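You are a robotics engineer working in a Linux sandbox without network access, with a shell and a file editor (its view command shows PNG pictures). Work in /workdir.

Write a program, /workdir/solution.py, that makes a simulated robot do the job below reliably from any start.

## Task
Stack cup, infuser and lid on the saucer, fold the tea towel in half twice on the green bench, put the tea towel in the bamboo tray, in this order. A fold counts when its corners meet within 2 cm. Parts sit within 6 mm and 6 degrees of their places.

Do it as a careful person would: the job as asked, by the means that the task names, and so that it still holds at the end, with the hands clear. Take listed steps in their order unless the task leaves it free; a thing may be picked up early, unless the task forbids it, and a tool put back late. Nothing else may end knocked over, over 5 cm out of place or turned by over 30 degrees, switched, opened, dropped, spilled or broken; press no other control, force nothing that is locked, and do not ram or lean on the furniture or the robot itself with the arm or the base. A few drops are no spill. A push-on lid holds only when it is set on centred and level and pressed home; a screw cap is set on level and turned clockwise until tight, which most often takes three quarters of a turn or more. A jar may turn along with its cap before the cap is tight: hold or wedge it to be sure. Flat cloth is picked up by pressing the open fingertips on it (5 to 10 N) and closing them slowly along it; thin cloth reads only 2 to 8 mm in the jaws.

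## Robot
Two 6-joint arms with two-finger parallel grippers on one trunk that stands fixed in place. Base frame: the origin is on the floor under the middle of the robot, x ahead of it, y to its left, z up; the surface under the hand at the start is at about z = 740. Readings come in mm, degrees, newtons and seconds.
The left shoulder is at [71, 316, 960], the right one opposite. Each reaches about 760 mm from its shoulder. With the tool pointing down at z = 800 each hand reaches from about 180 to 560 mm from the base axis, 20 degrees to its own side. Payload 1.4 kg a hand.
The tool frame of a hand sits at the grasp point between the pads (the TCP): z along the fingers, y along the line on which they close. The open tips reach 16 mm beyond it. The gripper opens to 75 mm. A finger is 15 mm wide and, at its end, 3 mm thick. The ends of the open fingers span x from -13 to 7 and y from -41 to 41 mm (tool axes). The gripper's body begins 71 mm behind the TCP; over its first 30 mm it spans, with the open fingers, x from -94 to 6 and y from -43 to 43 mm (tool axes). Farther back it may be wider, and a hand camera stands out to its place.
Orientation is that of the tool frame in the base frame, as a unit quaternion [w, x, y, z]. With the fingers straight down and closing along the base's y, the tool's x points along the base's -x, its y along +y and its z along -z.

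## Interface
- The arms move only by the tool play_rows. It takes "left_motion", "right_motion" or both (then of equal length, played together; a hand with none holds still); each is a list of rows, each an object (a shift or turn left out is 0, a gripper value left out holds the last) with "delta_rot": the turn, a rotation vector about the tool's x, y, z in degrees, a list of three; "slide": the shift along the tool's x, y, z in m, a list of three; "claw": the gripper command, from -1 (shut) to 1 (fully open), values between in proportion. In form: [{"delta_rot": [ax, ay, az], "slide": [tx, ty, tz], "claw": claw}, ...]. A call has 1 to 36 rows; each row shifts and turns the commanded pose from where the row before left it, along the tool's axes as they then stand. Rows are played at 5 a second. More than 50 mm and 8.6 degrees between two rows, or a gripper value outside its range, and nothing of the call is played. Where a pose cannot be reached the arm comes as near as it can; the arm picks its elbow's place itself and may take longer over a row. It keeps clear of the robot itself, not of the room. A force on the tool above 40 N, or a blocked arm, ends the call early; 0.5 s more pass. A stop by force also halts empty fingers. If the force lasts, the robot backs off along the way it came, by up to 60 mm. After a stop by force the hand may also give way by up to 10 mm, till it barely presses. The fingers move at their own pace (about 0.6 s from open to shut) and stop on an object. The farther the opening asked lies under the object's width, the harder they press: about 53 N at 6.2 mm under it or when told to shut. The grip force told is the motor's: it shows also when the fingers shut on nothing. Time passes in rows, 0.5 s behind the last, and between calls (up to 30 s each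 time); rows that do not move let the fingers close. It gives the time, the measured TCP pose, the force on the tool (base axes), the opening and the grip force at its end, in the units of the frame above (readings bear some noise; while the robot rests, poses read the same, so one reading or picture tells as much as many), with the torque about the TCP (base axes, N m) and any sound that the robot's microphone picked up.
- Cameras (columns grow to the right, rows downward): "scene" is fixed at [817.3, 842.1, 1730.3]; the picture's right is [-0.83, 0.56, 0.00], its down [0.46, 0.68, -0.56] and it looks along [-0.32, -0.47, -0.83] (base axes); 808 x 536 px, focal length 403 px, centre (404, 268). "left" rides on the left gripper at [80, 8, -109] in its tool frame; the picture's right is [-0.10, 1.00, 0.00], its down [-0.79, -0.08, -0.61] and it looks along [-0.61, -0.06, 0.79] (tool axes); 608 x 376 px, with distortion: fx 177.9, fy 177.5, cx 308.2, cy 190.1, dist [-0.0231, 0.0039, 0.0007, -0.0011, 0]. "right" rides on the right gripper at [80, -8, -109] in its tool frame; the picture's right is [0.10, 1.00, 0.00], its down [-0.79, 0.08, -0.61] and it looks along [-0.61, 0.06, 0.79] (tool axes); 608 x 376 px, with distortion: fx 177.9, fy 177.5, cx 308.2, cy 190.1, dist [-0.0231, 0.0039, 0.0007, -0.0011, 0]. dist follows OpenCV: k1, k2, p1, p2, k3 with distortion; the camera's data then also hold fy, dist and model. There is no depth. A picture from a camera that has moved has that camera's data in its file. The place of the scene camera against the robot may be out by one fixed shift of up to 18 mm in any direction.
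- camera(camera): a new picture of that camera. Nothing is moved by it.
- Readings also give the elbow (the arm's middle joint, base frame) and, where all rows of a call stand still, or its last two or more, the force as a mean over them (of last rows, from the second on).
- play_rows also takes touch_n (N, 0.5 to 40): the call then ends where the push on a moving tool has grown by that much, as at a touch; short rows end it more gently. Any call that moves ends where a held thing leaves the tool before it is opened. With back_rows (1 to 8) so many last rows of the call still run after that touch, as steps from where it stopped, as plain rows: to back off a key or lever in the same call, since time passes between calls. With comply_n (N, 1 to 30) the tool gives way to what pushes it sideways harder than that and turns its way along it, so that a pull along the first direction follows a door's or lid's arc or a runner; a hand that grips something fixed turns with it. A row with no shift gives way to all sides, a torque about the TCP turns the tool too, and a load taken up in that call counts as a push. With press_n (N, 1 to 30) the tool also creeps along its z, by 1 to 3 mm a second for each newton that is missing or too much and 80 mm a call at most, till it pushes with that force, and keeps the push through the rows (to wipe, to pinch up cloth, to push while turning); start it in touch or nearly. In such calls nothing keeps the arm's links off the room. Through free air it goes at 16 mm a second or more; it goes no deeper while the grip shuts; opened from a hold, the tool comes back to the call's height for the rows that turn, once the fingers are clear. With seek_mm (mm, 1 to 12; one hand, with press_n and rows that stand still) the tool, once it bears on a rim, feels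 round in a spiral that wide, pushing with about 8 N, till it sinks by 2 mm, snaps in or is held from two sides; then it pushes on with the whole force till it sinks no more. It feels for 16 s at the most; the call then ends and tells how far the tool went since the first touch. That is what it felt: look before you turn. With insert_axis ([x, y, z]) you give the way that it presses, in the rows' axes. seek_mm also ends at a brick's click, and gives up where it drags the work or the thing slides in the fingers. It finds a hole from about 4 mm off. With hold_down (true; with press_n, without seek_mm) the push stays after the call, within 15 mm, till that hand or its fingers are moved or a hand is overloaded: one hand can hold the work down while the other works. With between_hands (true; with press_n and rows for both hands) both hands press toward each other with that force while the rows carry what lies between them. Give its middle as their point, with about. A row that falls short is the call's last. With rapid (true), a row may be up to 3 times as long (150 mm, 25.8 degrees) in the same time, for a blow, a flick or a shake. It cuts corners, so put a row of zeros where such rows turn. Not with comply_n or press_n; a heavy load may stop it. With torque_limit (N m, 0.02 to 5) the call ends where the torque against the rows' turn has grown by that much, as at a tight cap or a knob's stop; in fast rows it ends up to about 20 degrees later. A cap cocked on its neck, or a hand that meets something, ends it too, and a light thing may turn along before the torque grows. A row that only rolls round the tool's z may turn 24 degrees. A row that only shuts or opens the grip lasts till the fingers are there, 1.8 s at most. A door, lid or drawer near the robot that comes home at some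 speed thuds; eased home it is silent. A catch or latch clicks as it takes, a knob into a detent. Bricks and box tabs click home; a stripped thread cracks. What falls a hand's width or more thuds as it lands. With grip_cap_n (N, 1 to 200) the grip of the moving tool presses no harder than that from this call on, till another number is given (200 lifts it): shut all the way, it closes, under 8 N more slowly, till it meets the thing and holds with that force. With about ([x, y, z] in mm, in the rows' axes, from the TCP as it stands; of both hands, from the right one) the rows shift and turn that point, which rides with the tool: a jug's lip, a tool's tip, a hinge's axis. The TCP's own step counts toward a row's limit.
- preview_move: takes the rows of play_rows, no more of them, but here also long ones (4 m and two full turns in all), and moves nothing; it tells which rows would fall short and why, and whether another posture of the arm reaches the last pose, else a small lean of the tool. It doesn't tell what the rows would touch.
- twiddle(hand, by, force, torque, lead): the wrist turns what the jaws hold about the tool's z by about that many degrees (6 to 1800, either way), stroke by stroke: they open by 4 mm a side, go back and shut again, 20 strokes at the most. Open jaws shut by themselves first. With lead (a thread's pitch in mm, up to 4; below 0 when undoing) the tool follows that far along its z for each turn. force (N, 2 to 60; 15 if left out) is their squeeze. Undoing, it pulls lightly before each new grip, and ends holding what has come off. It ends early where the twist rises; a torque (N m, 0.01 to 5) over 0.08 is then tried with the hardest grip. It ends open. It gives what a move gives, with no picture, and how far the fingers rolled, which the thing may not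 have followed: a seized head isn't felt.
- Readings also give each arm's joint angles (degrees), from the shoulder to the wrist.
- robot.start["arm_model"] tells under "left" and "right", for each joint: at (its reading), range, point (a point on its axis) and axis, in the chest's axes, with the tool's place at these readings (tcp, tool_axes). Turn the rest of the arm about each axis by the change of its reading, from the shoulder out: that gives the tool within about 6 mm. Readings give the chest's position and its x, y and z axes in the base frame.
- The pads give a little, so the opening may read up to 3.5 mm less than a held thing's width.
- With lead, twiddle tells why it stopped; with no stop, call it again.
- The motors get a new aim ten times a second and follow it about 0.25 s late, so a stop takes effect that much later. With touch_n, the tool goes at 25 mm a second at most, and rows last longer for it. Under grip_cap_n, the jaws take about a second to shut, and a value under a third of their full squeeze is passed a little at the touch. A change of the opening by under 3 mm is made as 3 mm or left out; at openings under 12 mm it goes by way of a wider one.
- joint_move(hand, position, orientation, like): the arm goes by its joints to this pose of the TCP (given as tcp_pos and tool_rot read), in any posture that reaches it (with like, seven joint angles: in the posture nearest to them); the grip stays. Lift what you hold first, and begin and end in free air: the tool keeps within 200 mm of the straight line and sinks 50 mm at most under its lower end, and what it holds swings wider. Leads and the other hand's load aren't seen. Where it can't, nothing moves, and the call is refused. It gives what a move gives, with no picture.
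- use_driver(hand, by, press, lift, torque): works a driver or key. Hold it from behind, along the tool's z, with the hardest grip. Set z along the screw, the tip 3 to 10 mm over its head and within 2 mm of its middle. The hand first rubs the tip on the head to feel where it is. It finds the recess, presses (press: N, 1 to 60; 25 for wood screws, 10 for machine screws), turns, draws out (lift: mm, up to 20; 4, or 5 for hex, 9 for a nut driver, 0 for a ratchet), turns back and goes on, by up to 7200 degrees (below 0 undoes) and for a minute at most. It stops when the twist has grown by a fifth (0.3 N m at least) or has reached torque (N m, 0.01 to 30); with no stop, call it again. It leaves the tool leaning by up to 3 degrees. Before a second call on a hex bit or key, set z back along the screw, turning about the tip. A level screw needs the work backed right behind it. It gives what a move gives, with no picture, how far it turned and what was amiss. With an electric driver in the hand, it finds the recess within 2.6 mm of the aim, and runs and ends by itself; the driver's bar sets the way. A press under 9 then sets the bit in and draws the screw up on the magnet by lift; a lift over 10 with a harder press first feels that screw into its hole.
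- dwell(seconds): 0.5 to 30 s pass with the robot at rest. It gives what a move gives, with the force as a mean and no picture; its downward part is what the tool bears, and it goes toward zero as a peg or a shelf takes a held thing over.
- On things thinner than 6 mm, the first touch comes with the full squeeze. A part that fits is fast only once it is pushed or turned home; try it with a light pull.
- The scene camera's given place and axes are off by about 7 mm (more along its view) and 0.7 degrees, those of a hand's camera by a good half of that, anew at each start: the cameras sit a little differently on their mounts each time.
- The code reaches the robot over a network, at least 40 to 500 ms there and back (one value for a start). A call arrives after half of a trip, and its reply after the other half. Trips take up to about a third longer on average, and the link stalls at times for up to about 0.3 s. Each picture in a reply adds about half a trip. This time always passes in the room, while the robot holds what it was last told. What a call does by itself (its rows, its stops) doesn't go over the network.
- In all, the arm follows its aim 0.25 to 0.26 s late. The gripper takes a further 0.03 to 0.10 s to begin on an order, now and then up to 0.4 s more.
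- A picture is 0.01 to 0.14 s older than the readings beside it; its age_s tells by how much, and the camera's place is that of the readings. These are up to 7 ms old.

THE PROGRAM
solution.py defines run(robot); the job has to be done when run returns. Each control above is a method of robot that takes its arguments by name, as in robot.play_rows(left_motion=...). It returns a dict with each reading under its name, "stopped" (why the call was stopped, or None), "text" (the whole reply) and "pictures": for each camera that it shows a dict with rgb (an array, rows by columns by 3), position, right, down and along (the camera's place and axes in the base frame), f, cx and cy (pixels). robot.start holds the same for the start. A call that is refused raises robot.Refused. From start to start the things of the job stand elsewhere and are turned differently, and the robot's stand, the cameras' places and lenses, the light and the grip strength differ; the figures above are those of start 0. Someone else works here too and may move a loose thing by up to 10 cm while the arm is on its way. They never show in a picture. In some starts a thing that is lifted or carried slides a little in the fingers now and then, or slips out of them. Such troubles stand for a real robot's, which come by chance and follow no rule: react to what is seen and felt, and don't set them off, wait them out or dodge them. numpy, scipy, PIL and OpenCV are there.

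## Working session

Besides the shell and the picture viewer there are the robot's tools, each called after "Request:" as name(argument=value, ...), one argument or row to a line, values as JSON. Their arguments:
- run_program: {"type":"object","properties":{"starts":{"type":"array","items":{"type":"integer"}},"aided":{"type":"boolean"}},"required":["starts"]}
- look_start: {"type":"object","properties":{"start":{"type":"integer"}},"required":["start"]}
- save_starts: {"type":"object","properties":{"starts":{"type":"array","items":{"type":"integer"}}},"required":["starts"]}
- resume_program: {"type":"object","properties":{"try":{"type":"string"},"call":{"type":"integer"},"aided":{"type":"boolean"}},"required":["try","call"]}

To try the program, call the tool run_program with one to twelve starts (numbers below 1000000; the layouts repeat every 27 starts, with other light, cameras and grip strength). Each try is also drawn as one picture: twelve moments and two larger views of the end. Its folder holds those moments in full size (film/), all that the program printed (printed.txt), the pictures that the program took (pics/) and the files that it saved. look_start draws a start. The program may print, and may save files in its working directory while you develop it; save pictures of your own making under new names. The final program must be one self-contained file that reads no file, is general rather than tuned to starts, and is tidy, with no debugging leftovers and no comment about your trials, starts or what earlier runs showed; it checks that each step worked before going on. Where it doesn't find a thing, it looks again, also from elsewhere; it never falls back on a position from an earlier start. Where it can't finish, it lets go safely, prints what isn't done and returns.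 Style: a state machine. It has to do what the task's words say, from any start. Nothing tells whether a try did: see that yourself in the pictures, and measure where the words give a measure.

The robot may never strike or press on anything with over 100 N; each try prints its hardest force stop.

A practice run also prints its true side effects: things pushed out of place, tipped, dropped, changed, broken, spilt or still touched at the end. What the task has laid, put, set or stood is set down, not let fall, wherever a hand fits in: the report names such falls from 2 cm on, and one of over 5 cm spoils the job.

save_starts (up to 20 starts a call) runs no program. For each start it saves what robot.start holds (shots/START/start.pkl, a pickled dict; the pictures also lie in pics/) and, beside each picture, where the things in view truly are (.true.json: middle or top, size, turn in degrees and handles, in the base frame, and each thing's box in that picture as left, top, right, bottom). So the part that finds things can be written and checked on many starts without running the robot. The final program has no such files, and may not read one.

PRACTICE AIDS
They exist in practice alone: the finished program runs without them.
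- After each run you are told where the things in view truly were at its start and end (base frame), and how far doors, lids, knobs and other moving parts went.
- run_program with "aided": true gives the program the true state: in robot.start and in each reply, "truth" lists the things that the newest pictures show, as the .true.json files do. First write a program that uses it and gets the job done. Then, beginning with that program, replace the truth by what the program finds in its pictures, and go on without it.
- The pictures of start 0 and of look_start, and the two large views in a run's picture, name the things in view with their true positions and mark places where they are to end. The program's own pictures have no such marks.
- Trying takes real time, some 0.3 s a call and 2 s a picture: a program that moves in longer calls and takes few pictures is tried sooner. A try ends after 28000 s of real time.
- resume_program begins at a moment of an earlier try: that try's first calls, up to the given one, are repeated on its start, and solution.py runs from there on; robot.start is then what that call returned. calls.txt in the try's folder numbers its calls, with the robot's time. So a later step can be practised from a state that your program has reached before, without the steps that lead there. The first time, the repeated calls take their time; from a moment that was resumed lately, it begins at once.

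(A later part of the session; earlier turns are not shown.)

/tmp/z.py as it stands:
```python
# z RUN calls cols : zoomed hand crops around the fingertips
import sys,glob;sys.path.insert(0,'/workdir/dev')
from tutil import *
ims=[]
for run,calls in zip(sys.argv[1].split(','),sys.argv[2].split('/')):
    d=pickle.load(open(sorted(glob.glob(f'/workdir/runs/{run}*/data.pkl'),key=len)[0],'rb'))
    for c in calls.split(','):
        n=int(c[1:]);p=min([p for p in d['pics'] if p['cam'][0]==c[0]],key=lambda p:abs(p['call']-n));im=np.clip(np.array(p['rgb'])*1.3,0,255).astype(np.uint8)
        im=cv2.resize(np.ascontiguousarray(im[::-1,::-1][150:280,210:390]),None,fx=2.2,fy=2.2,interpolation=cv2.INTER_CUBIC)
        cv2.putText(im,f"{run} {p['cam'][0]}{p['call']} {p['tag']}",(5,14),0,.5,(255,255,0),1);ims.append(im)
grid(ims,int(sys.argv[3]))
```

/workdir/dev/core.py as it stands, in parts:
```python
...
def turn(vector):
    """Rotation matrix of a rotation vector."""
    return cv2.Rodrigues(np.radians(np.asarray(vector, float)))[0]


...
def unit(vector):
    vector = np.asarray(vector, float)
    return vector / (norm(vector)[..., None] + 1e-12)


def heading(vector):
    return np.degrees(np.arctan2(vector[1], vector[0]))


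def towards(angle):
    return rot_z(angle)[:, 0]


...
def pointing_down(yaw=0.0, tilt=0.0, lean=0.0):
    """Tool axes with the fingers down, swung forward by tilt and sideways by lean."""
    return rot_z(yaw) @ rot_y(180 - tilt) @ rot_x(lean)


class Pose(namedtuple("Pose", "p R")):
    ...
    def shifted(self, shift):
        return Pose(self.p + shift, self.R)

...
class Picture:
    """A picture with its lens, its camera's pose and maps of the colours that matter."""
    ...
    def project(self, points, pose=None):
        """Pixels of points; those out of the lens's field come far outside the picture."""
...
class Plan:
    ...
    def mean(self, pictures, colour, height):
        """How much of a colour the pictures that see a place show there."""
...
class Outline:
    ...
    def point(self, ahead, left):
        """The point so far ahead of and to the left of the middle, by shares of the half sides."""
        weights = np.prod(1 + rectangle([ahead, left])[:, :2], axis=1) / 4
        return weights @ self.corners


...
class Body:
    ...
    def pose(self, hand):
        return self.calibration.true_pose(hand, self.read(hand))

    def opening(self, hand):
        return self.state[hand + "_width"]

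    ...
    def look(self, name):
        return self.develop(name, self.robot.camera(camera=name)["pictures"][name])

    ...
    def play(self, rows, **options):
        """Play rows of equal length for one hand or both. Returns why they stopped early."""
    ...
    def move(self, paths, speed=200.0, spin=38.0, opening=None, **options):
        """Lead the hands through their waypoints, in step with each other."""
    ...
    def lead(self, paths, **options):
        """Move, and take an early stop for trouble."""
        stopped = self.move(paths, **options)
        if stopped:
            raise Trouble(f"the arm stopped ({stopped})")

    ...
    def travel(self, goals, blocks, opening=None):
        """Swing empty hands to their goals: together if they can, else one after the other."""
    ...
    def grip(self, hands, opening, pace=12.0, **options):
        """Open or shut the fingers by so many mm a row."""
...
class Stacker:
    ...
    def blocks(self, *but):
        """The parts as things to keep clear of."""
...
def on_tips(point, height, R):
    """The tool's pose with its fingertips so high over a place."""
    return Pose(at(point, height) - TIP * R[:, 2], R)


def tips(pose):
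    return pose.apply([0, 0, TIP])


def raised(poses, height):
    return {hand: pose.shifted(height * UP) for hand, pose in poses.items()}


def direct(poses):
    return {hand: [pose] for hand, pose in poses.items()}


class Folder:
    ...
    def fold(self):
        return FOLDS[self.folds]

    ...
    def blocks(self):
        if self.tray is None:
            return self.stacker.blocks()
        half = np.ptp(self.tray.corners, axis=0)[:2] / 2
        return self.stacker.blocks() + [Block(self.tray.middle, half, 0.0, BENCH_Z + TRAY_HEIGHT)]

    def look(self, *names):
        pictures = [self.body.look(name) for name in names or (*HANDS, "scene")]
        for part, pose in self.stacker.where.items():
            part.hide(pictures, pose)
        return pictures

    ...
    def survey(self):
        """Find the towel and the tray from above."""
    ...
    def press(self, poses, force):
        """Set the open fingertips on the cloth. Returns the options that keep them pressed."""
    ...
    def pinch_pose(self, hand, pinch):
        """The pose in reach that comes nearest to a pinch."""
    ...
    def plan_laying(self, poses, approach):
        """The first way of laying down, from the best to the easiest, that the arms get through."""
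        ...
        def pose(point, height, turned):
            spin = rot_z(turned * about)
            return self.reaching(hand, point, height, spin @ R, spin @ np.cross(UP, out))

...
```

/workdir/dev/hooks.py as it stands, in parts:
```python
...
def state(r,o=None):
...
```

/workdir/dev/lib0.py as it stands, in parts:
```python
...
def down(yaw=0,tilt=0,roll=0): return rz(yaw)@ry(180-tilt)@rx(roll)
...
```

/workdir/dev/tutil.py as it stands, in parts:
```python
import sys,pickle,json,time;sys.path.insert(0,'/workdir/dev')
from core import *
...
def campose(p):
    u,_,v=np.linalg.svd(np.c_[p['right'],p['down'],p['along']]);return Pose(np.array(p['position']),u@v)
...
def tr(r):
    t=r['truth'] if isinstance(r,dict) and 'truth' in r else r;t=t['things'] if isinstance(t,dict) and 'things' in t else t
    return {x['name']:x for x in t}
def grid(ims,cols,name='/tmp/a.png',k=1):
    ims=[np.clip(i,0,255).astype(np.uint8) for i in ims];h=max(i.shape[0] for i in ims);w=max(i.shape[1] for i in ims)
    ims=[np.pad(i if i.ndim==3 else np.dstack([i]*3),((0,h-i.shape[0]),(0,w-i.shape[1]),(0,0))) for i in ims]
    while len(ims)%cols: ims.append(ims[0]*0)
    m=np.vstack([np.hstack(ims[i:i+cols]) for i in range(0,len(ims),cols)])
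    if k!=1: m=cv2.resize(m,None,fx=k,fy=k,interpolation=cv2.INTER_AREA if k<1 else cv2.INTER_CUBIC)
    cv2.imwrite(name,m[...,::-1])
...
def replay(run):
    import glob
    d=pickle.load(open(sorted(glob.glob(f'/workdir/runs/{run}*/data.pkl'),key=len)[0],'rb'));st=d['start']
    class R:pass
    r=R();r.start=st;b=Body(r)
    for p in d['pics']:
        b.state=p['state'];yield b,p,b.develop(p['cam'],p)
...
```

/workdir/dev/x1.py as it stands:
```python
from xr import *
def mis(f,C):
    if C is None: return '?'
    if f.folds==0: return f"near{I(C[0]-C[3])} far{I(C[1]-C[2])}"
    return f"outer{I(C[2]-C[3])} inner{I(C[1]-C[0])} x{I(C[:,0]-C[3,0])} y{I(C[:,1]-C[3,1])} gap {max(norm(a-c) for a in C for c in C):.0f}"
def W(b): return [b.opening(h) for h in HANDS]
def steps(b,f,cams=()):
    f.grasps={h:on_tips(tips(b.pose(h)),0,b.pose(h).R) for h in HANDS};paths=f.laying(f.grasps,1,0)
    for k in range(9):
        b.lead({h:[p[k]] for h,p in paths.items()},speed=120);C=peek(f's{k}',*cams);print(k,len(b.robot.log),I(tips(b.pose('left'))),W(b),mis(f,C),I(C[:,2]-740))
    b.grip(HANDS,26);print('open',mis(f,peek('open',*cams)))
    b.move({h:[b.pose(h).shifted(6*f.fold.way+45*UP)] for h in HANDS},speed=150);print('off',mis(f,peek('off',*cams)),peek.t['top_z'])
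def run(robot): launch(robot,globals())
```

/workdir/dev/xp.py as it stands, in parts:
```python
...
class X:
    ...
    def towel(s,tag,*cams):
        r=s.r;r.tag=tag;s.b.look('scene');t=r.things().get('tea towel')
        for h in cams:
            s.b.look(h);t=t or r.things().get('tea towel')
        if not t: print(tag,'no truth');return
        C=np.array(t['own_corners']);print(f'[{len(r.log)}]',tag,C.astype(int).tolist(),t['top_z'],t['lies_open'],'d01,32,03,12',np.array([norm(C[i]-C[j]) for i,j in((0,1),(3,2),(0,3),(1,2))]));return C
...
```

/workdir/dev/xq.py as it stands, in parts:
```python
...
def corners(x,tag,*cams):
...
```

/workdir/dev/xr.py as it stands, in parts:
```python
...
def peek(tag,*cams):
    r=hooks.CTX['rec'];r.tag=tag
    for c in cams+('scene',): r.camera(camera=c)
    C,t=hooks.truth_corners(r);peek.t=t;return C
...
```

View /tmp/a.png

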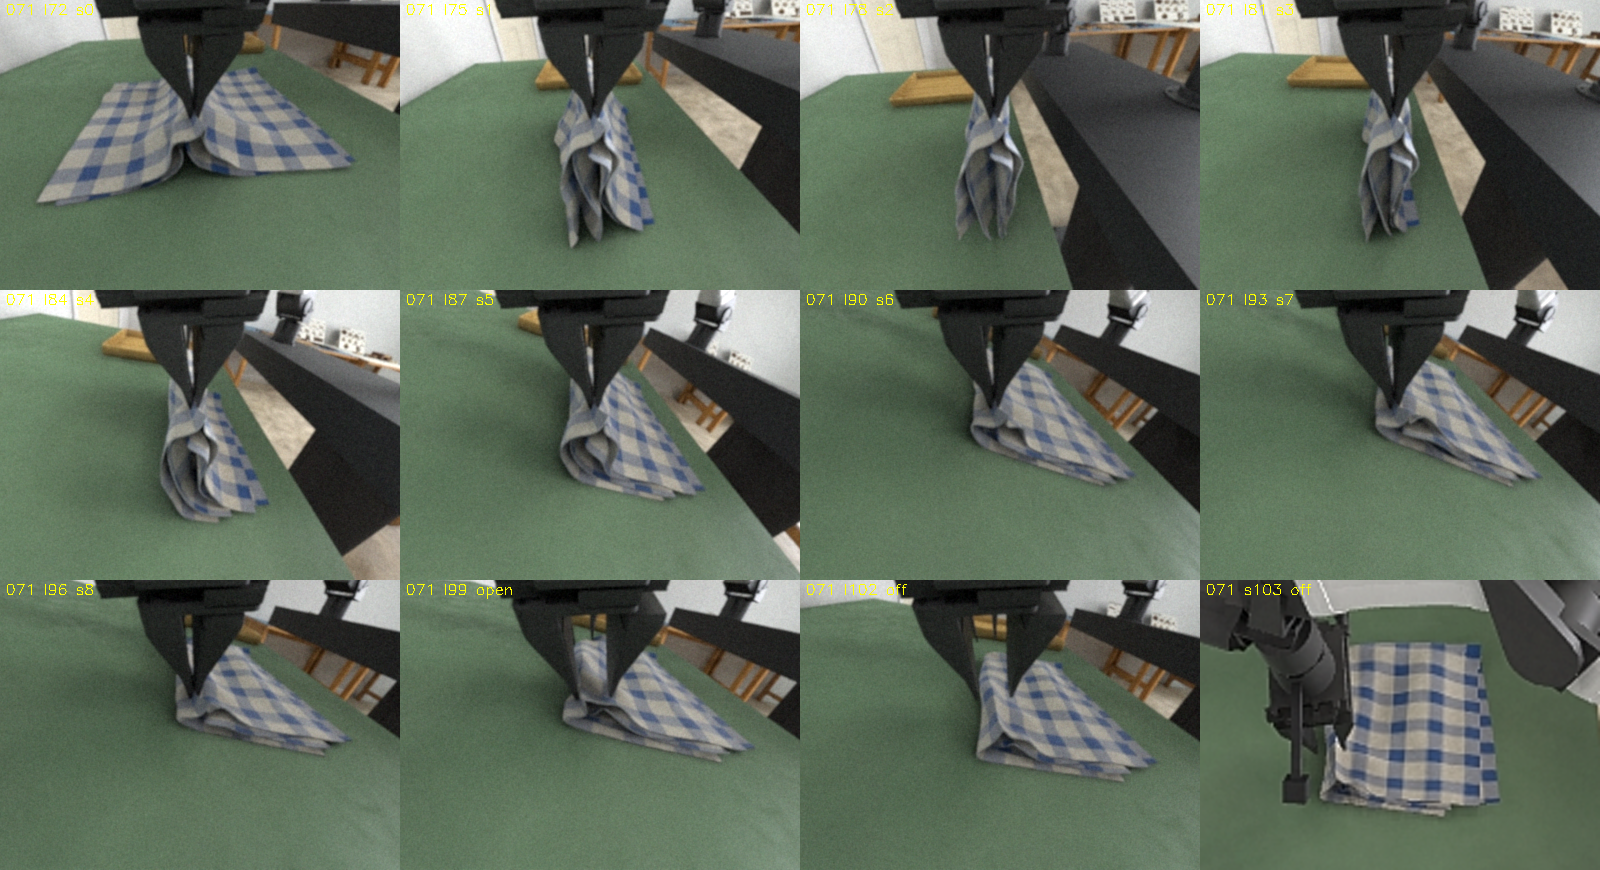

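```bash
cd /workdir
cat >> dev/x1.py <<'EOF'
def lay1(b,f,spine=-105,trail=(20,6),ease=(1,0),dz=(0,0),more=0,speed=70,rel=26,post=None):
    core.SPINE_Y=spine;core.FOLDS=(core.FOLDS[0]._replace(trail=dict(zip(HANDS,trail))),core.FOLDS[1])
    G={h:on_tips(tips(b.pose(h)),0,b.pose(h).R) for h in HANDS};f.grasps=G
    paths=f.plan_laying(G,{h:[] for h in HANDS});way=f.fold.way
    for h,d in zip(HANDS,dz):
        paths[h][-2:]=[p.shifted(d*UP) for p in paths[h][-2:]]
    print([[round(np.degrees(np.arcsin(p.R[1,2]))) for p in paths[h]] for h in HANDS])
    b.lead({h:p[:3] for h,p in paths.items()},speed=120);b.lead({h:p[3:-2] for h,p in paths.items()},speed=120);print('down',mis(f,peek('down')))
    b.lead({h:p[-2:] for h,p in paths.items()},speed=speed);print('drag',[I(tips(b.pose(h))) for h in HANDS],mis(f,peek('drag',*HANDS)))
    for m in post or ():
        st=b.move({h:[b.pose(h).shifted(np.array(d,float))] for h,d in zip(HANDS,m)},speed=speed);print(m,st or '',mis(f,peek('post')))
    b.grip(HANDS,rel);b.move({h:[b.pose(h).shifted(6*way+45*UP)] for h in HANDS},speed=150);print('off',len(b.robot.log),mis(f,peek('off',*HANDS)),peek.t['top_z'])
EOF
grep -n "PINCHED" runs/070_start{5,11,17}/notes.txt | cut -c1-150
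cat > dev/queue.txt <<'EOF'
dict(run='070_start17',call=42,do='lay1',dz=(-3,14))
dict(run='070_start17',call=42,do='lay1',spine=-190)
dict(run='070_start17',call=42,do='lay1',post=[((0,-30,0),(0,-30,0)),((30,0,0),(30,0,0)),((-30,0,0),(-30,0,0)),((0,-15,0),(0,-15,0))])
EOF
```

```text
runs/070_start5/notes.txt:14:[44 60] PINCHED [1.9,2.2] [5.9,9.8] [468,68] yaw 6.0 d[316,318] w[422,419] || err [[0,-1],[0,2],[3,2],[1,5]] top 757.0
runs/070_start11/notes.txt:14:[41 46] PINCHED [2.0,2.5] [-0.2,4.9] [461,-21] yaw 2.3 d[318,324] w[413,424] || err [[-3,2],[0,0],[8,3],[-4,-1]] top 758
runs/070_start17/notes.txt:14:[42 44] PINCHED [2.4,1.8] [-2.8,1.1] [462,-1] yaw 2.5 d[314,319] w[419,417] || err [[0,0],[-1,1],[3,-1],[0,2]] top 757.0
runs/070_start17/notes.txt:27:[70 81] PINCHED [6.9,3.0] [2.4,2.3] [454,-3] yaw 1.0 d[290,292] w[210,232] || HALF [-11,-6,-4] [-9,5,-2] at [[319,108],[
```

Request:
resume_program(
  try="070_start17",
  call=42,
  aided=true,
)

```text
start 17: the program ran to its end; ended at 60 s after 14 calls; force stops 0; side effects: none; picture: runs/072_start17/film.png
truly, at the start (base frame, mm): saucer middle [460.0, 343.0, 748.0], turned -80.0 degrees; infuser cup middle [242.0, 377.0, 776.0], turned 62.0 degrees; steel infuser middle [599.0, 383.0, 769.0], turned 141.0 degrees; cup lid middle [731.0, 358.0, 755.0], turned 56.0 degrees; tea towel middle [378.0, -3.0, 741.0], its own corners [[230.0, -234.0, 741.0], [540.0, -228.0, 741.0], [529.0, 230.0, 741.0], [215.0, 221.0, 743.0]], 99% lying open; green bench top [545.0, 0.0, 740.0], turned -90.0 degrees; linen tray top [395.0, -370.0, 745.0], turned -90.0 degrees; bamboo tray middle [395.0, -370.0, 755.0], turned -90.0 degrees
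truly, at the end (base frame, mm): saucer middle [460.0, 343.0, 748.0], turned -80.0 degrees; infuser cup middle [242.0, 377.0, 776.0], turned 62.0 degrees; steel infuser middle [599.0, 383.0, 769.0], turned 141.0 degrees; cup lid middle [731.0, 358.0, 755.0], turned 56.0 degrees; tea towel middle [452.0, -2.0, 741.0], its own corners [[292.0, 107.0, 741.0], [606.0, 107.0, 741.0], [618.0, 99.0, 743.0], [301.0, 115.0, 743.0]], 52% lying open; green bench top [545.0, 0.0, 740.0], turned -90.0 degrees; linen tray top [395.0, -370.0, 745.0], turned -90.0 degrees; bamboo tray middle [395.0, -370.0, 755.0], turned -90.0 degrees
VARIANT dict(run='070_start17',call=42,do='lay1',dz=(-3,14))
[[1, 0, 0, 2, 5, 8, 11, 11, 11], [1, 26, 43, 37, 15, 4, 5, 5, 5]]
down near[-10,-10,-2] far[-12,-13,-21]
drag ['[326,-100,746]', '[580,-103,759]'] near[-9,-7,-2] far[-12,8,-2]
off 53 near[-9,-8,-2] far[-12,8,-2] 754.0
```

Request:
resume_program(
  try="070_start17",
  call=42,
  aided=true,
)

```text
start 17: the program ran to its end; ended at 60 s after 16 calls; force stops 0; side effects: none; picture: runs/073_start17/film.png
truly, at the start (base frame, mm): saucer middle [460.0, 343.0, 748.0], turned -80.0 degrees; infuser cup middle [242.0, 377.0, 776.0], turned 62.0 degrees; steel infuser middle [599.0, 383.0, 769.0], turned 141.0 degrees; cup lid middle [731.0, 358.0, 755.0], turned 56.0 degrees; tea towel middle [378.0, -3.0, 741.0], its own corners [[230.0, -234.0, 741.0], [540.0, -228.0, 741.0], [529.0, 230.0, 741.0], [215.0, 221.0, 743.0]], 99% lying open; green bench top [545.0, 0.0, 740.0], turned -90.0 degrees; linen tray top [395.0, -370.0, 745.0], turned -90.0 degrees; bamboo tray middle [395.0, -370.0, 755.0], turned -90.0 degrees
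truly, at the end (base frame, mm): saucer middle [460.0, 343.0, 748.0], turned -80.0 degrees; infuser cup middle [242.0, 377.0, 776.0], turned 62.0 degrees; steel infuser middle [599.0, 383.0, 769.0], turned 141.0 degrees; cup lid middle [731.0, 358.0, 755.0], turned 56.0 degrees; tea towel middle [465.0, -81.0, 741.0], its own corners [[302.0, 21.0, 741.0], [618.0, 33.0, 741.0], [626.0, 30.0, 742.0], [309.0, 28.0, 743.0]], 51% lying open; green bench top [545.0, 0.0, 740.0], turned -90.0 degrees; linen tray top [395.0, -370.0, 745.0], turned -90.0 degrees; bamboo tray middle [395.0, -370.0, 755.0], turned -90.0 degrees
VARIANT dict(run='070_start17',call=42,do='lay1',spine=-190)
[[1, 0, 0, 1, 2, 3, 4, 4, -5], [1, 22, 36, 30, 7, 4, 5, 5, 5]]
down near[-8,-11,-2] far[-9,3,-1]
drag ['[344,-186,747]', '[599,-183,746]'] near[-6,-7,-2] far[-8,3,-1]
off 55 near[-7,-7,-2] far[-8,3,-1] 753.0
```

Request:
resume_program(
  try="070_start17",
  call=42,
  aided=true,
)

```text
start 17: the program ran to its end; ended at 66 s after 22 calls; force stops 0; side effects: tea towel is still touched; picture: runs/074_start17/film.png
truly, at the start (base frame, mm): saucer middle [460.0, 343.0, 748.0], turned -80.0 degrees; infuser cup middle [242.0, 377.0, 776.0], turned 62.0 degrees; steel infuser middle [599.0, 383.0, 769.0], turned 141.0 degrees; cup lid middle [731.0, 358.0, 755.0], turned 56.0 degrees; tea towel middle [378.0, -3.0, 741.0], its own corners [[230.0, -234.0, 741.0], [540.0, -228.0, 741.0], [529.0, 230.0, 741.0], [215.0, 221.0, 743.0]], 99% lying open; green bench top [545.0, 0.0, 740.0], turned -90.0 degrees; linen tray top [395.0, -370.0, 745.0], turned -90.0 degrees; bamboo tray middle [395.0, -370.0, 755.0], turned -90.0 degrees
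truly, at the end (base frame, mm): saucer middle [460.0, 343.0, 748.0], turned -80.0 degrees; infuser cup middle [242.0, 377.0, 776.0], turned 62.0 degrees; steel infuser middle [599.0, 383.0, 769.0], turned 141.0 degrees; cup lid middle [731.0, 358.0, 755.0], turned 56.0 degrees; tea towel middle [451.0, -44.0, 741.0], its own corners [[290.0, 62.0, 741.0], [604.0, 69.0, 741.0], [616.0, 61.0, 743.0], [298.0, 68.0, 743.0]], 52% lying open; green bench top [545.0, 0.0, 740.0], turned -90.0 degrees; linen tray top [395.0, -370.0, 745.0], turned -90.0 degrees; bamboo tray middle [395.0, -370.0, 755.0], turned -90.0 degrees
VARIANT dict(run='070_start17',call=42,do='lay1',post=[((0,-30,0),(0,-30,0)),((30,0,0),(30,0,0)),((-30,0,0),(-30,0,0)),((0,-15,0),(0,-15,0))])
[[1, 0, 0, 2, 5, 8, 11, 11, 11], [1, 26, 43, 37, 15, 4, 5, 5, 5]]
down near[-10,-10,-2] far[-12,-13,-21]
drag ['[327,-105,747]', '[582,-100,747]'] near[-9,-8,-2] far[-13,7,-2]
((0, -30, 0), (0, -30, 0))  near[-9,-7,-2] far[-12,7,-2]
((30, 0, 0), (30, 0, 0))  near[-8,-8,-2] far[-13,7,-2]
((-30, 0, 0), (-30, 0, 0))  near[-8,-7,-2] far[-12,7,-2]
((0, -15, 0), (0, -15, 0)) out of reach near[-8,-7,-2] far[-12,8,-2]
off 61 near[-8,-6,-2] far[-12,8,-2] 755.0
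```

```bash
cd /workdir; python3 /tmp/z.py 070_start17,074,073,070_start5 l40,r41/l48,r49,l59,r60/l50,r51/l42,r43 5
```

```text
(no output)
```

View /tmp/a.png

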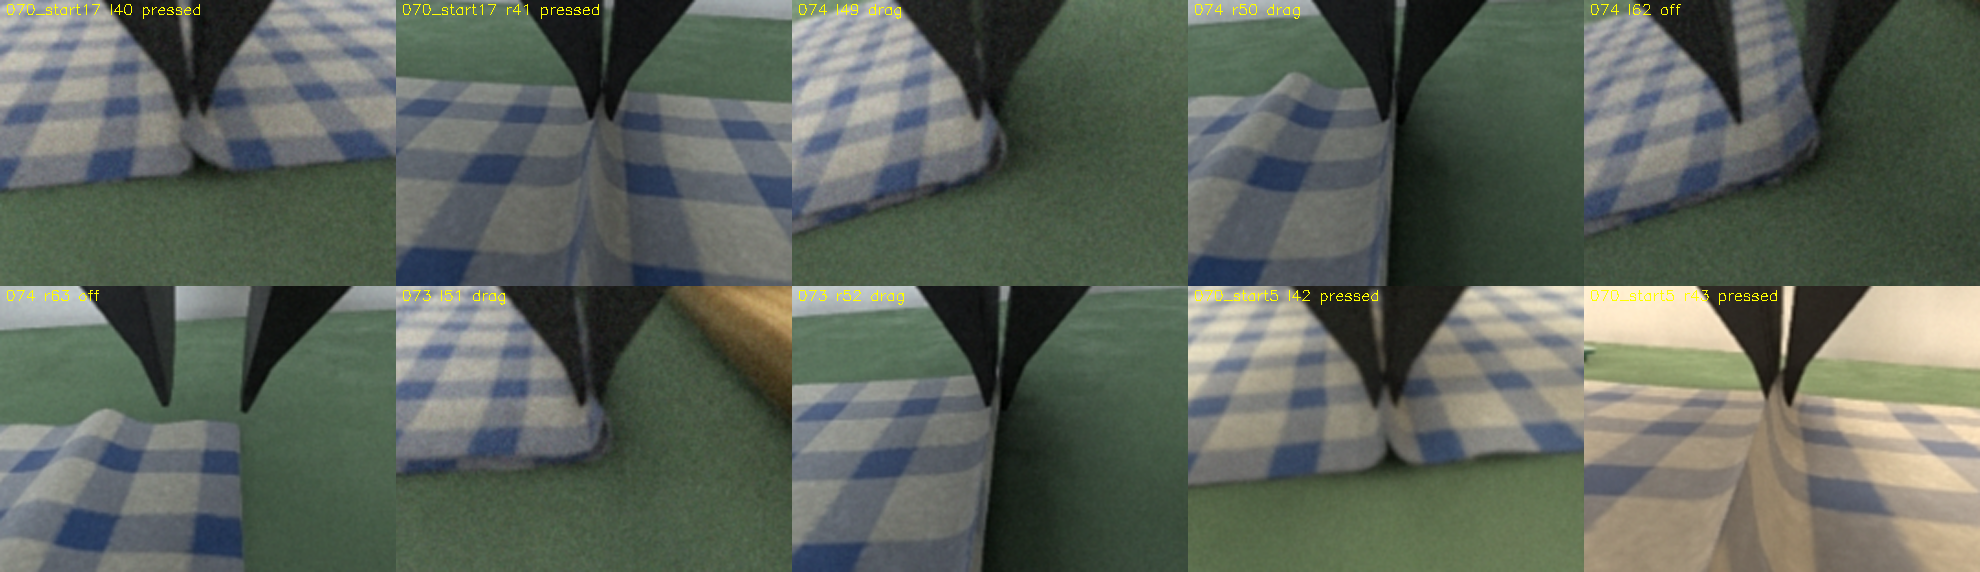

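```bash
cd /workdir
cat >> dev/x1.py <<'EOF'
def retreat(b,f):
    b.move({h:[b.pose(h).shifted(np.array([0,60*SIDE[h],60.]))] for h in HANDS})
def f2(b,f,Wd=48,F=7,ino=35,ins=25,tilt=22,re=None,sur=False,way=1,cams=('left',),trail=30,lay=True,hands=('left',)):
    f.folds=1;core.FOLDS=(core.FOLDS[0],Fold(towards(0 if way>0 else 180),F,dict(left=trail,right=trail)))
    if sur: retreat(b,f);f.survey()
    o=f.towel;wd=o.widths.mean();pin={'left':Pinch(0,1-2*ino/wd,-90,tilt),'right':Pinch(0,2*ins/wd-1,90,tilt)}
    P={h:f.pinch_pose(h,pin[h]) for h in HANDS};C0=peek('before')
    if sur: b.travel(raised(P,60),f.blocks(),Wd)
    for h,p in zip(HANDS,f.look(*HANDS)): P[h]=on_tips(o.fit([p],'cloth',1.0,4.0).point(*pin[h][:2]),0,P[h].R)
    b.move(direct(raised(P,30)),opening=Wd);pr=f.press(P,F);b.grip(HANDS,0,10,**pr);C=peek('pinched',*cams)
    print(len(b.robot.log),'stagger',I((C0[[0,1]]-C0[[3,2]])[:,0]),'w',W(b),'moved',I((C-C0)[:,0]))
    G={h:on_tips(tips(b.pose(h)),0,P[h].R) for h in HANDS}
    for lift,op,FF in re or ():
        b.move(direct(raised(G,lift+3)),speed=60);peek('lifted',*cams);b.grip(hands,op);peek('opened',*cams)
        g={h:G[h] for h in hands};b.move(direct(raised(g,5)),speed=40);down=unit(sum(-UP@p.R for p in g.values()));pr={'press_n':FF,'insert_axis':down.tolist()} if FF else {}
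        b.play({h:[{}]*4 for h in hands},**pr);peek('lowered',*cams);b.grip(hands,0,10,**pr);C=peek('again',*cams);print('w',W(b),'moved',I((C-C0)[:,0]))
    if not lay: return
    f.grasps=G;paths=f.plan_laying(G,{h:[] for h in HANDS})
    b.lead({h:p[:3] for h,p in paths.items()},speed=120);w=W(b);peek('hang',*cams);b.lead({h:p[3:-2] for h,p in paths.items()},speed=120);b.lead({h:p[-2:] for h,p in paths.items()},speed=70);peek('drag',*cams)
    b.grip(HANDS,26);b.move({h:[b.pose(h).shifted(6*f.fold.way+45*UP)] for h in HANDS},speed=150);print('off',len(b.robot.log),w,mis(f,peek('off',*cams)),peek.t['top_z'])
EOF
cat > dev/queue.txt <<'EOF'
dict(run='070_start17',call=60,do='f2',F=10,re=[(25,30,4)])
dict(run='070_start17',call=60,do='f2',F=10,re=[(4,75,10)])
EOF
```

```text
(no output)
```

Request:
resume_program(
  try="070_start17",
  call=60,
  aided=true,
)

```text
start 17: the program ran to its end; ended at 117 s after 38 calls; force stops 0; side effects: none; picture: runs/075_start17/film.png
truly, at the start (base frame, mm): saucer middle [460.0, 343.0, 748.0], turned -80.0 degrees; infuser cup middle [242.0, 377.0, 776.0], turned 62.0 degrees; steel infuser middle [599.0, 383.0, 769.0], turned 141.0 degrees; cup lid middle [731.0, 358.0, 755.0], turned 56.0 degrees; tea towel middle [378.0, -3.0, 741.0], its own corners [[230.0, -234.0, 741.0], [540.0, -228.0, 741.0], [529.0, 230.0, 741.0], [215.0, 221.0, 743.0]], 99% lying open; green bench top [545.0, 0.0, 740.0], turned -90.0 degrees; linen tray top [395.0, -370.0, 745.0], turned -90.0 degrees; bamboo tray middle [395.0, -370.0, 755.0], turned -90.0 degrees
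truly, at the end (base frame, mm): saucer middle [460.0, 343.0, 748.0], turned -80.0 degrees; infuser cup middle [242.0, 377.0, 776.0], turned 62.0 degrees; steel infuser middle [599.0, 383.0, 769.0], turned 141.0 degrees; cup lid middle [731.0, 358.0, 755.0], turned 56.0 degrees; tea towel middle [380.0, -38.0, 749.0], its own corners [[234.0, -46.0, 741.0], [428.0, -42.0, 741.0], [339.0, 119.0, 741.0], [338.0, 108.0, 745.0]], 35% lying open; green bench top [545.0, 0.0, 740.0], turned -90.0 degrees; linen tray top [395.0, -370.0, 745.0], turned -90.0 degrees; bamboo tray middle [395.0, -370.0, 755.0], turned -90.0 degrees
VARIANT dict(run='070_start17',call=60,do='f2',F=10,re=[(25,30,4)])
73 stagger [-9,-13] w [1.8, 2.4] moved [4,-3,-19,19]
w [2.7, 2.1] moved [1,-7,-41,40]
off 96 [2.4, 2.1] outer[1,11,-4] inner[194,4,0] x[-104,90,1,0] y[-154,-150,11,0] gap 196 777.0
```

Request:
resume_program(
  try="070_start17",
  call=60,
  aided=true,
)

```text
start 17: the program ran to its end; ended at 112 s after 38 calls; force stops 0; side effects: none; picture: runs/076_start17/film.png
truly, at the start (base frame, mm): saucer middle [460.0, 343.0, 748.0], turned -80.0 degrees; infuser cup middle [242.0, 377.0, 776.0], turned 62.0 degrees; steel infuser middle [599.0, 383.0, 769.0], turned 141.0 degrees; cup lid middle [731.0, 358.0, 755.0], turned 56.0 degrees; tea towel middle [378.0, -3.0, 741.0], its own corners [[230.0, -234.0, 741.0], [540.0, -228.0, 741.0], [529.0, 230.0, 741.0], [215.0, 221.0, 743.0]], 99% lying open; green bench top [545.0, 0.0, 740.0], turned -90.0 degrees; linen tray top [395.0, -370.0, 745.0], turned -90.0 degrees; bamboo tray middle [395.0, -370.0, 755.0], turned -90.0 degrees
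truly, at the end (base frame, mm): saucer middle [460.0, 343.0, 748.0], turned -80.0 degrees; infuser cup middle [242.0, 377.0, 776.0], turned 62.0 degrees; steel infuser middle [599.0, 383.0, 769.0], turned 141.0 degrees; cup lid middle [731.0, 358.0, 755.0], turned 56.0 degrees; tea towel middle [412.0, 4.0, 746.0], its own corners [[370.0, 132.0, 741.0], [332.0, 95.0, 745.0], [355.0, 110.0, 741.0], [365.0, 133.0, 744.0]], 25% lying open; green bench top [545.0, 0.0, 740.0], turned -90.0 degrees; linen tray top [395.0, -370.0, 745.0], turned -90.0 degrees; bamboo tray middle [395.0, -370.0, 755.0], turned -90.0 degrees
VARIANT dict(run='070_start17',call=60,do='f2',F=10,re=[(4,75,10)])
73 stagger [-9,-13] w [2.7, 3.0] moved [19,-9,-20,25]
w [3.9, 3.0] moved [68,-4,-18,61]
off 96 [3.9, 2.7] outer[-10,-23,-3] inner[-38,-37,4] x[5,-33,-10,0] y[-1,-38,-23,0] gap 53 781.0
```

```bash
cd /workdir; cat > /tmp/t.py <<'EOF'
# t RUNS cam tags cols [zoom]: hand crops by tag
import sys,glob;sys.path.insert(0,'/workdir/dev')
from tutil import *
ims=[];z=len(sys.argv)>5
for run in sys.argv[1].split(','):
    d=pickle.load(open(sorted(glob.glob(f'/workdir/runs/{run}*/data.pkl'),key=len)[0],'rb'))
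    for p in d['pics']:
        if p['cam'][0] not in sys.argv[2] or p['tag'] not in sys.argv[3].split(','): continue
        im=np.clip(np.array(p['rgb'])*1.3,0,255).astype(np.uint8)
        if p['cam']=='scene':
            t=tr(p['truth']).get('tea towel') if p['truth'] else None;c=Picture(p,campose(p)).project(np.array([t['centre']]))[0].astype(int) if t else np.array([400,268])
            im=np.pad(im,((100,100),(100,100),(0,0)))[c[1]+45:c[1]+155,c[0]+25:c[0]+175]
        else: im=im[::-1,::-1][150:282,210:390] if z else im[::-1,::-1][120:340,150:450]
        im=cv2.resize(np.ascontiguousarray(im),(300,220),interpolation=cv2.INTER_CUBIC)
        cv2.putText(im,f"{run} {p['cam'][0]}{p['call']} {p['tag']}",(5,14),0,.45,(255,255,0),1);ims.append(im)
grid(ims,int(sys.argv[4]))
EOF
python3 /tmp/t.py 075,076 l pinched,lifted,opened,lowered,again,hang,drag,off 4 z
```

```text
(no output)
```

View /tmp/a.png

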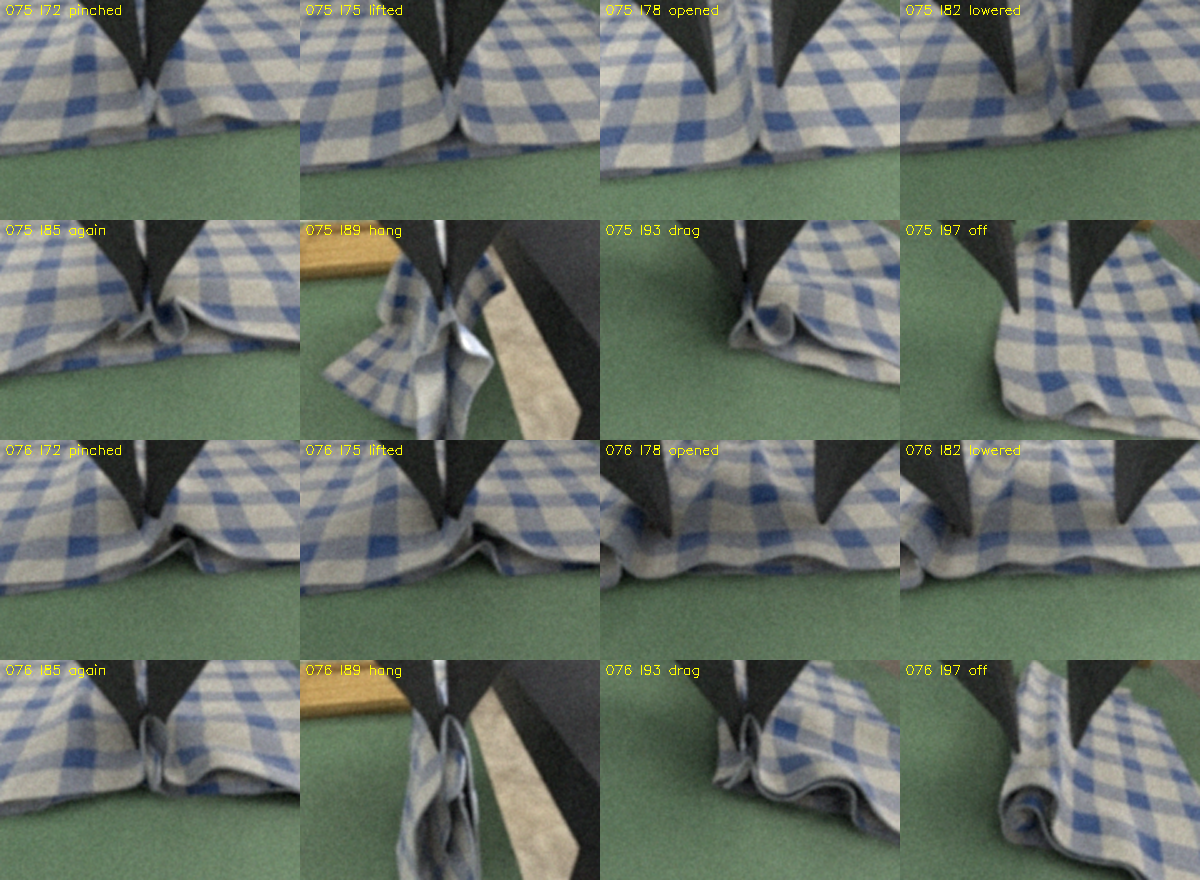

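```bash
cd /workdir
cat >> dev/x1.py <<'EOF'
def straddle(b,f,h,corner,inward,s=24,tilt=0,F=6,Wd=75,pace=8,cams=None,yaw=None):
    R=pointing_down(heading(inward) if yaw is None else yaw,tilt);lowest=(FINGERTIP@R.T)[:,2].min()
    P=on_tips(corner+s*inward,-TIP*np.cos(np.radians(tilt))*1-lowest,R);cams=cams or (h,)
    b.travel({h:P.shifted(50*UP)},[],Wd);pr=f.press({h:P},F);C0=peek('pressed',*cams);M=b.state[h+'_moment']
    b.grip([h],0,pace,**pr);C=peek('closed',*cams);print(h,len(b.robot.log),'M',M,'w',b.opening(h),'moved',I(C-C0),'corners rel',I((C0-tips(b.pose(h)))@np.c_[inward,np.cross(UP,inward)]) )
    return on_tips(tips(b.pose(h)),tips(P)[2]-740,R)
def st1(b,f,trials=({},)):
    h='left';b.move({'right':[b.pose('right').shifted(np.array([-60,-120,60.]))]})
    for k in trials:
        pic=f.look('left');f.towel=o=f.towel.fit(pic,'cloth',2.0,6.0);inward=towards(o.yaw-45)
        P=straddle(b,f,h,o.corners[3],inward,**k)
        b.move({h:[P.shifted(80*UP+25*inward)]},speed=80);C=peek('lifted',h);print('lifted w',b.opening(h),I(C[[0,3]]-tips(b.pose(h))))
        b.move({h:[P.shifted(3*UP)]},speed=80);b.grip([h],60);b.move({h:[P.shifted(70*UP)]});C=peek('off',h);print('off',I(C[0]-C[3]),I(C[1]-C[2]),peek.t['top_z'])
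EOF
cat > dev/queue.txt <<'EOF'
dict(run='070_start17',call=60,do='st1',trials=[{},dict(tilt=12)])
EOF
```

```text
(no output)
```

Request:
resume_program(
  try="070_start17",
  call=60,
  aided=true,
)

```text
start 17: the program ran to its end; ended at 118 s after 45 calls; force stops 0; side effects: none; picture: runs/077_start17/film.png
truly, at the start (base frame, mm): saucer middle [460.0, 343.0, 748.0], turned -80.0 degrees; infuser cup middle [242.0, 377.0, 776.0], turned 62.0 degrees; steel infuser middle [599.0, 383.0, 769.0], turned 141.0 degrees; cup lid middle [731.0, 358.0, 755.0], turned 56.0 degrees; tea towel middle [378.0, -3.0, 741.0], its own corners [[230.0, -234.0, 741.0], [540.0, -228.0, 741.0], [529.0, 230.0, 741.0], [215.0, 221.0, 743.0]], 99% lying open; green bench top [545.0, 0.0, 740.0], turned -90.0 degrees; linen tray top [395.0, -370.0, 745.0], turned -90.0 degrees; bamboo tray middle [395.0, -370.0, 755.0], turned -90.0 degrees
truly, at the end (base frame, mm): saucer middle [460.0, 343.0, 748.0], turned -80.0 degrees; infuser cup middle [242.0, 377.0, 776.0], turned 62.0 degrees; steel infuser middle [599.0, 383.0, 769.0], turned 141.0 degrees; cup lid middle [731.0, 358.0, 755.0], turned 56.0 degrees; tea towel middle [440.0, 3.0, 745.0], its own corners [[278.0, 90.0, 741.0], [577.0, 122.0, 741.0], [577.0, 123.0, 743.0], [287.0, 89.0, 772.0]], 45% lying open; green bench top [545.0, 0.0, 740.0], turned -90.0 degrees; linen tray top [395.0, -370.0, 745.0], turned -90.0 degrees; bamboo tray middle [395.0, -370.0, 755.0], turned -90.0 degrees
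VARIANT dict(run='070_start17',call=60,do='st1',trials=[{},dict(tilt=12)])
left 76 M [0.06, -0.19, 0.02] w 8.7 moved [[6,-9,3],[-5,2,0],[-16,11,0],[5,-21,20]] corners rel [[-22,-3],[196,223],[211,226],[-20,9]]
lifted w 8.4 [[-36,28,-73],[-5,-2,22]]
off [-13,6,-28] [-1,-1,-2] 773.0
left 97 M [0.12, -0.15, 0.06] w 3.0 moved [[5,-5,0],[-10,4,0],[-12,4,0],[0,-6,0]] corners rel [[-29,-1],[188,224],[188,225],[-15,4]]
lifted w 3.0 [[-18,13,-1],[-10,7,28]]
off [-9,1,-31] [0,-1,-2] 780.0
```

```bash
cd /workdir; python3 /tmp/t.py 077 l pressed,closed,lifted,off 4
```

```text
(no output)
```

View /tmp/a.png

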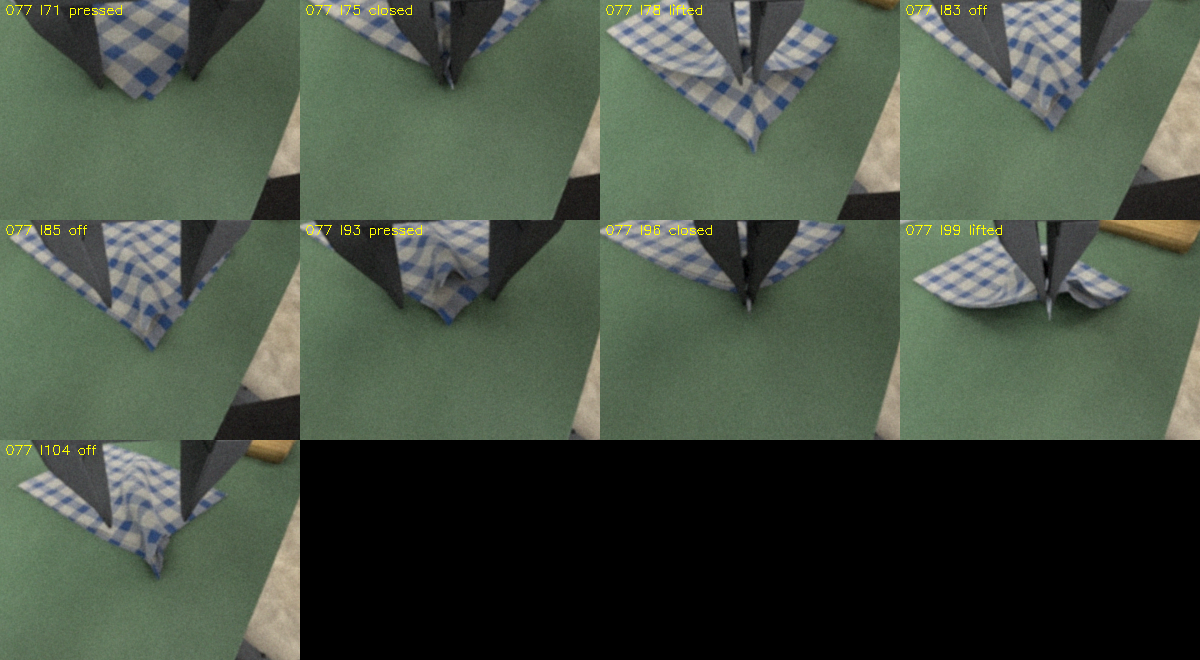

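```bash
cd /workdir
cat >> dev/x1.py <<'EOF'
def bpose(inner,out,R,width,h):
    """inner fingertip's lowest corner at `inner` (3d), the outer one h lower"""
    lean=turn(np.degrees(np.arcsin(min(.35,h/(width+1.5))))*np.cross(UP,out));R=lean@R
    low=FINGERTIP[np.argmin((FINGERTIP@R.T)[:,2])]
    return Pose(inner+width/2*(lean@out)-R@low,R)
def curve(b,f,F=15,a=38,Wd=56,tilt=15,hs=(0,.7,1.4,2.1,2.8,3.5,2.8,2.1,1.4,.7,0,-.7)):
    o=f.towel;wd=o.widths.mean();out=-o.ahead
    E={'left':o.point(-1,1-60/wd),'right':o.point(-1,50/wd-1)};R={h:pointing_down(o.yaw-90*SIDE[h],tilt) for h in HANDS}
    P=lambda h_:{h:bpose(E[h]-a*out+2*UP,out,R[h],Wd,h_) for h in HANDS}
    b.travel(raised(P(hs[0]),40),[],Wd);b.move(direct(raised(P(hs[0]),10)));ax=np.cross(UP,out)
    m=lambda:[[round(float(np.dot(b.state[h+'_moment'],ax)),2),round(b.state[h+'_wrist_force'][2],1),round(float(np.dot(b.state[h+'_wrist_force'],out)),1),round(float((b.pose(h).R[:,1]@UP)*np.sign(b.pose(h).R[:,1]@out)*-Wd),1),round(tips(b.pose(h))[2]-740,1)] for h in HANDS]
    print('free',m());pr=f.press(P(hs[0]),F);print(hs[0],m())
    for h0,h1 in zip(hs,hs[1:]):
        b.play({h:[row(P(h0)[h],P(h1)[h])]+[{}]*3 for h in HANDS},**pr);print(h1,m())
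    peek('pressed',*HANDS)
EOF
cat > dev/queue.txt <<'EOF'
dict(run='070_start17',call=60,do='curve')
EOF
```

```text
(no output)
```

Request:
resume_program(
  try="070_start17",
  call=60,
  aided=true,
)

```text
start 17: the program ran to its end; ended at 93 s after 22 calls; force stops 0; side effects: tea towel is still touched; picture: runs/078_start17/film.png
truly, at the start (base frame, mm): saucer middle [460.0, 343.0, 748.0], turned -80.0 degrees; infuser cup middle [242.0, 377.0, 776.0], turned 62.0 degrees; steel infuser middle [599.0, 383.0, 769.0], turned 141.0 degrees; cup lid middle [731.0, 358.0, 755.0], turned 56.0 degrees; tea towel middle [378.0, -3.0, 741.0], its own corners [[230.0, -234.0, 741.0], [540.0, -228.0, 741.0], [529.0, 230.0, 741.0], [215.0, 221.0, 743.0]], 99% lying open; green bench top [545.0, 0.0, 740.0], turned -90.0 degrees; linen tray top [395.0, -370.0, 745.0], turned -90.0 degrees; bamboo tray middle [395.0, -370.0, 755.0], turned -90.0 degrees
truly, at the end (base frame, mm): saucer middle [460.0, 343.0, 748.0], turned -80.0 degrees; infuser cup middle [242.0, 377.0, 776.0], turned 62.0 degrees; steel infuser middle [599.0, 383.0, 769.0], turned 141.0 degrees; cup lid middle [731.0, 358.0, 755.0], turned 56.0 degrees; tea towel middle [448.0, -1.0, 742.0], its own corners [[284.0, 101.0, 741.0], [598.0, 115.0, 741.0], [611.0, 107.0, 743.0], [294.0, 109.0, 745.0]], 52% lying open; green bench top [545.0, 0.0, 740.0], turned -90.0 degrees; linen tray top [395.0, -370.0, 745.0], turned -90.0 degrees; bamboo tray middle [395.0, -370.0, 755.0], turned -90.0 degrees
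VARIANT dict(run='070_start17',call=60,do='curve')
free [[-0.04, 1.5, 0.4, -0.1, np.float64(15.1)], [-0.04, 0.8, 0.5, 0.5, np.float64(15.2)]]
0 [[0.57, 18.2, 3.7, 0.1, np.float64(3.0)], [0.42, 13.6, 2.9, 0.1, np.float64(2.3)]]
0.7 [[0.51, 16.7, 2.4, 0.7, np.float64(2.6)], [0.46, 16.9, 1.7, 0.5, np.float64(2.1)]]
1.4 [[0.45, 15.3, 1.8, 1.3, np.float64(2.5)], [0.25, 16.8, 2.0, 1.3, np.float64(1.8)]]
2.1 [[0.02, 18.2, 2.3, 1.9, np.float64(2.1)], [-0.25, 17.1, -0.4, 1.6, np.float64(1.8)]]
2.8 [[-0.22, 17.4, -0.4, 2.0, np.float64(2.5)], [-0.45, 14.9, -0.2, 2.2, np.float64(2.1)]]
3.5 [[-0.52, 17.8, -1.7, 2.7, np.float64(2.9)], [-0.51, 14.6, -2.6, 2.7, np.float64(2.4)]]
2.8 [[-0.33, 15.3, 1.2, 2.5, np.float64(2.8)], [-0.42, 15.2, 0.9, 2.4, np.float64(2.1)]]
2.1 [[-0.33, 17.5, 2.3, 2.1, np.float64(2.3)], [-0.39, 16.2, 0.0, 1.8, np.float64(1.7)]]
1.4 [[0.49, 14.6, 3.4, 1.5, np.float64(2.5)], [0.04, 15.6, 2.4, 1.4, np.float64(1.5)]]
0.7 [[0.5, 16.4, 4.5, 1.1, np.float64(2.7)], [0.54, 18.2, 5.6, 0.6, np.float64(1.8)]]
0 [[0.5, 16.2, 4.1, 0.2, np.float64(2.8)], [0.44, 14.7, 2.4, 0.0, np.float64(2.3)]]
-0.7 [[0.5, 16.3, 4.5, -0.4, np.float64(3.1)], [0.54, 15.7, 3.9, -0.6, np.float64(2.5)]]
```

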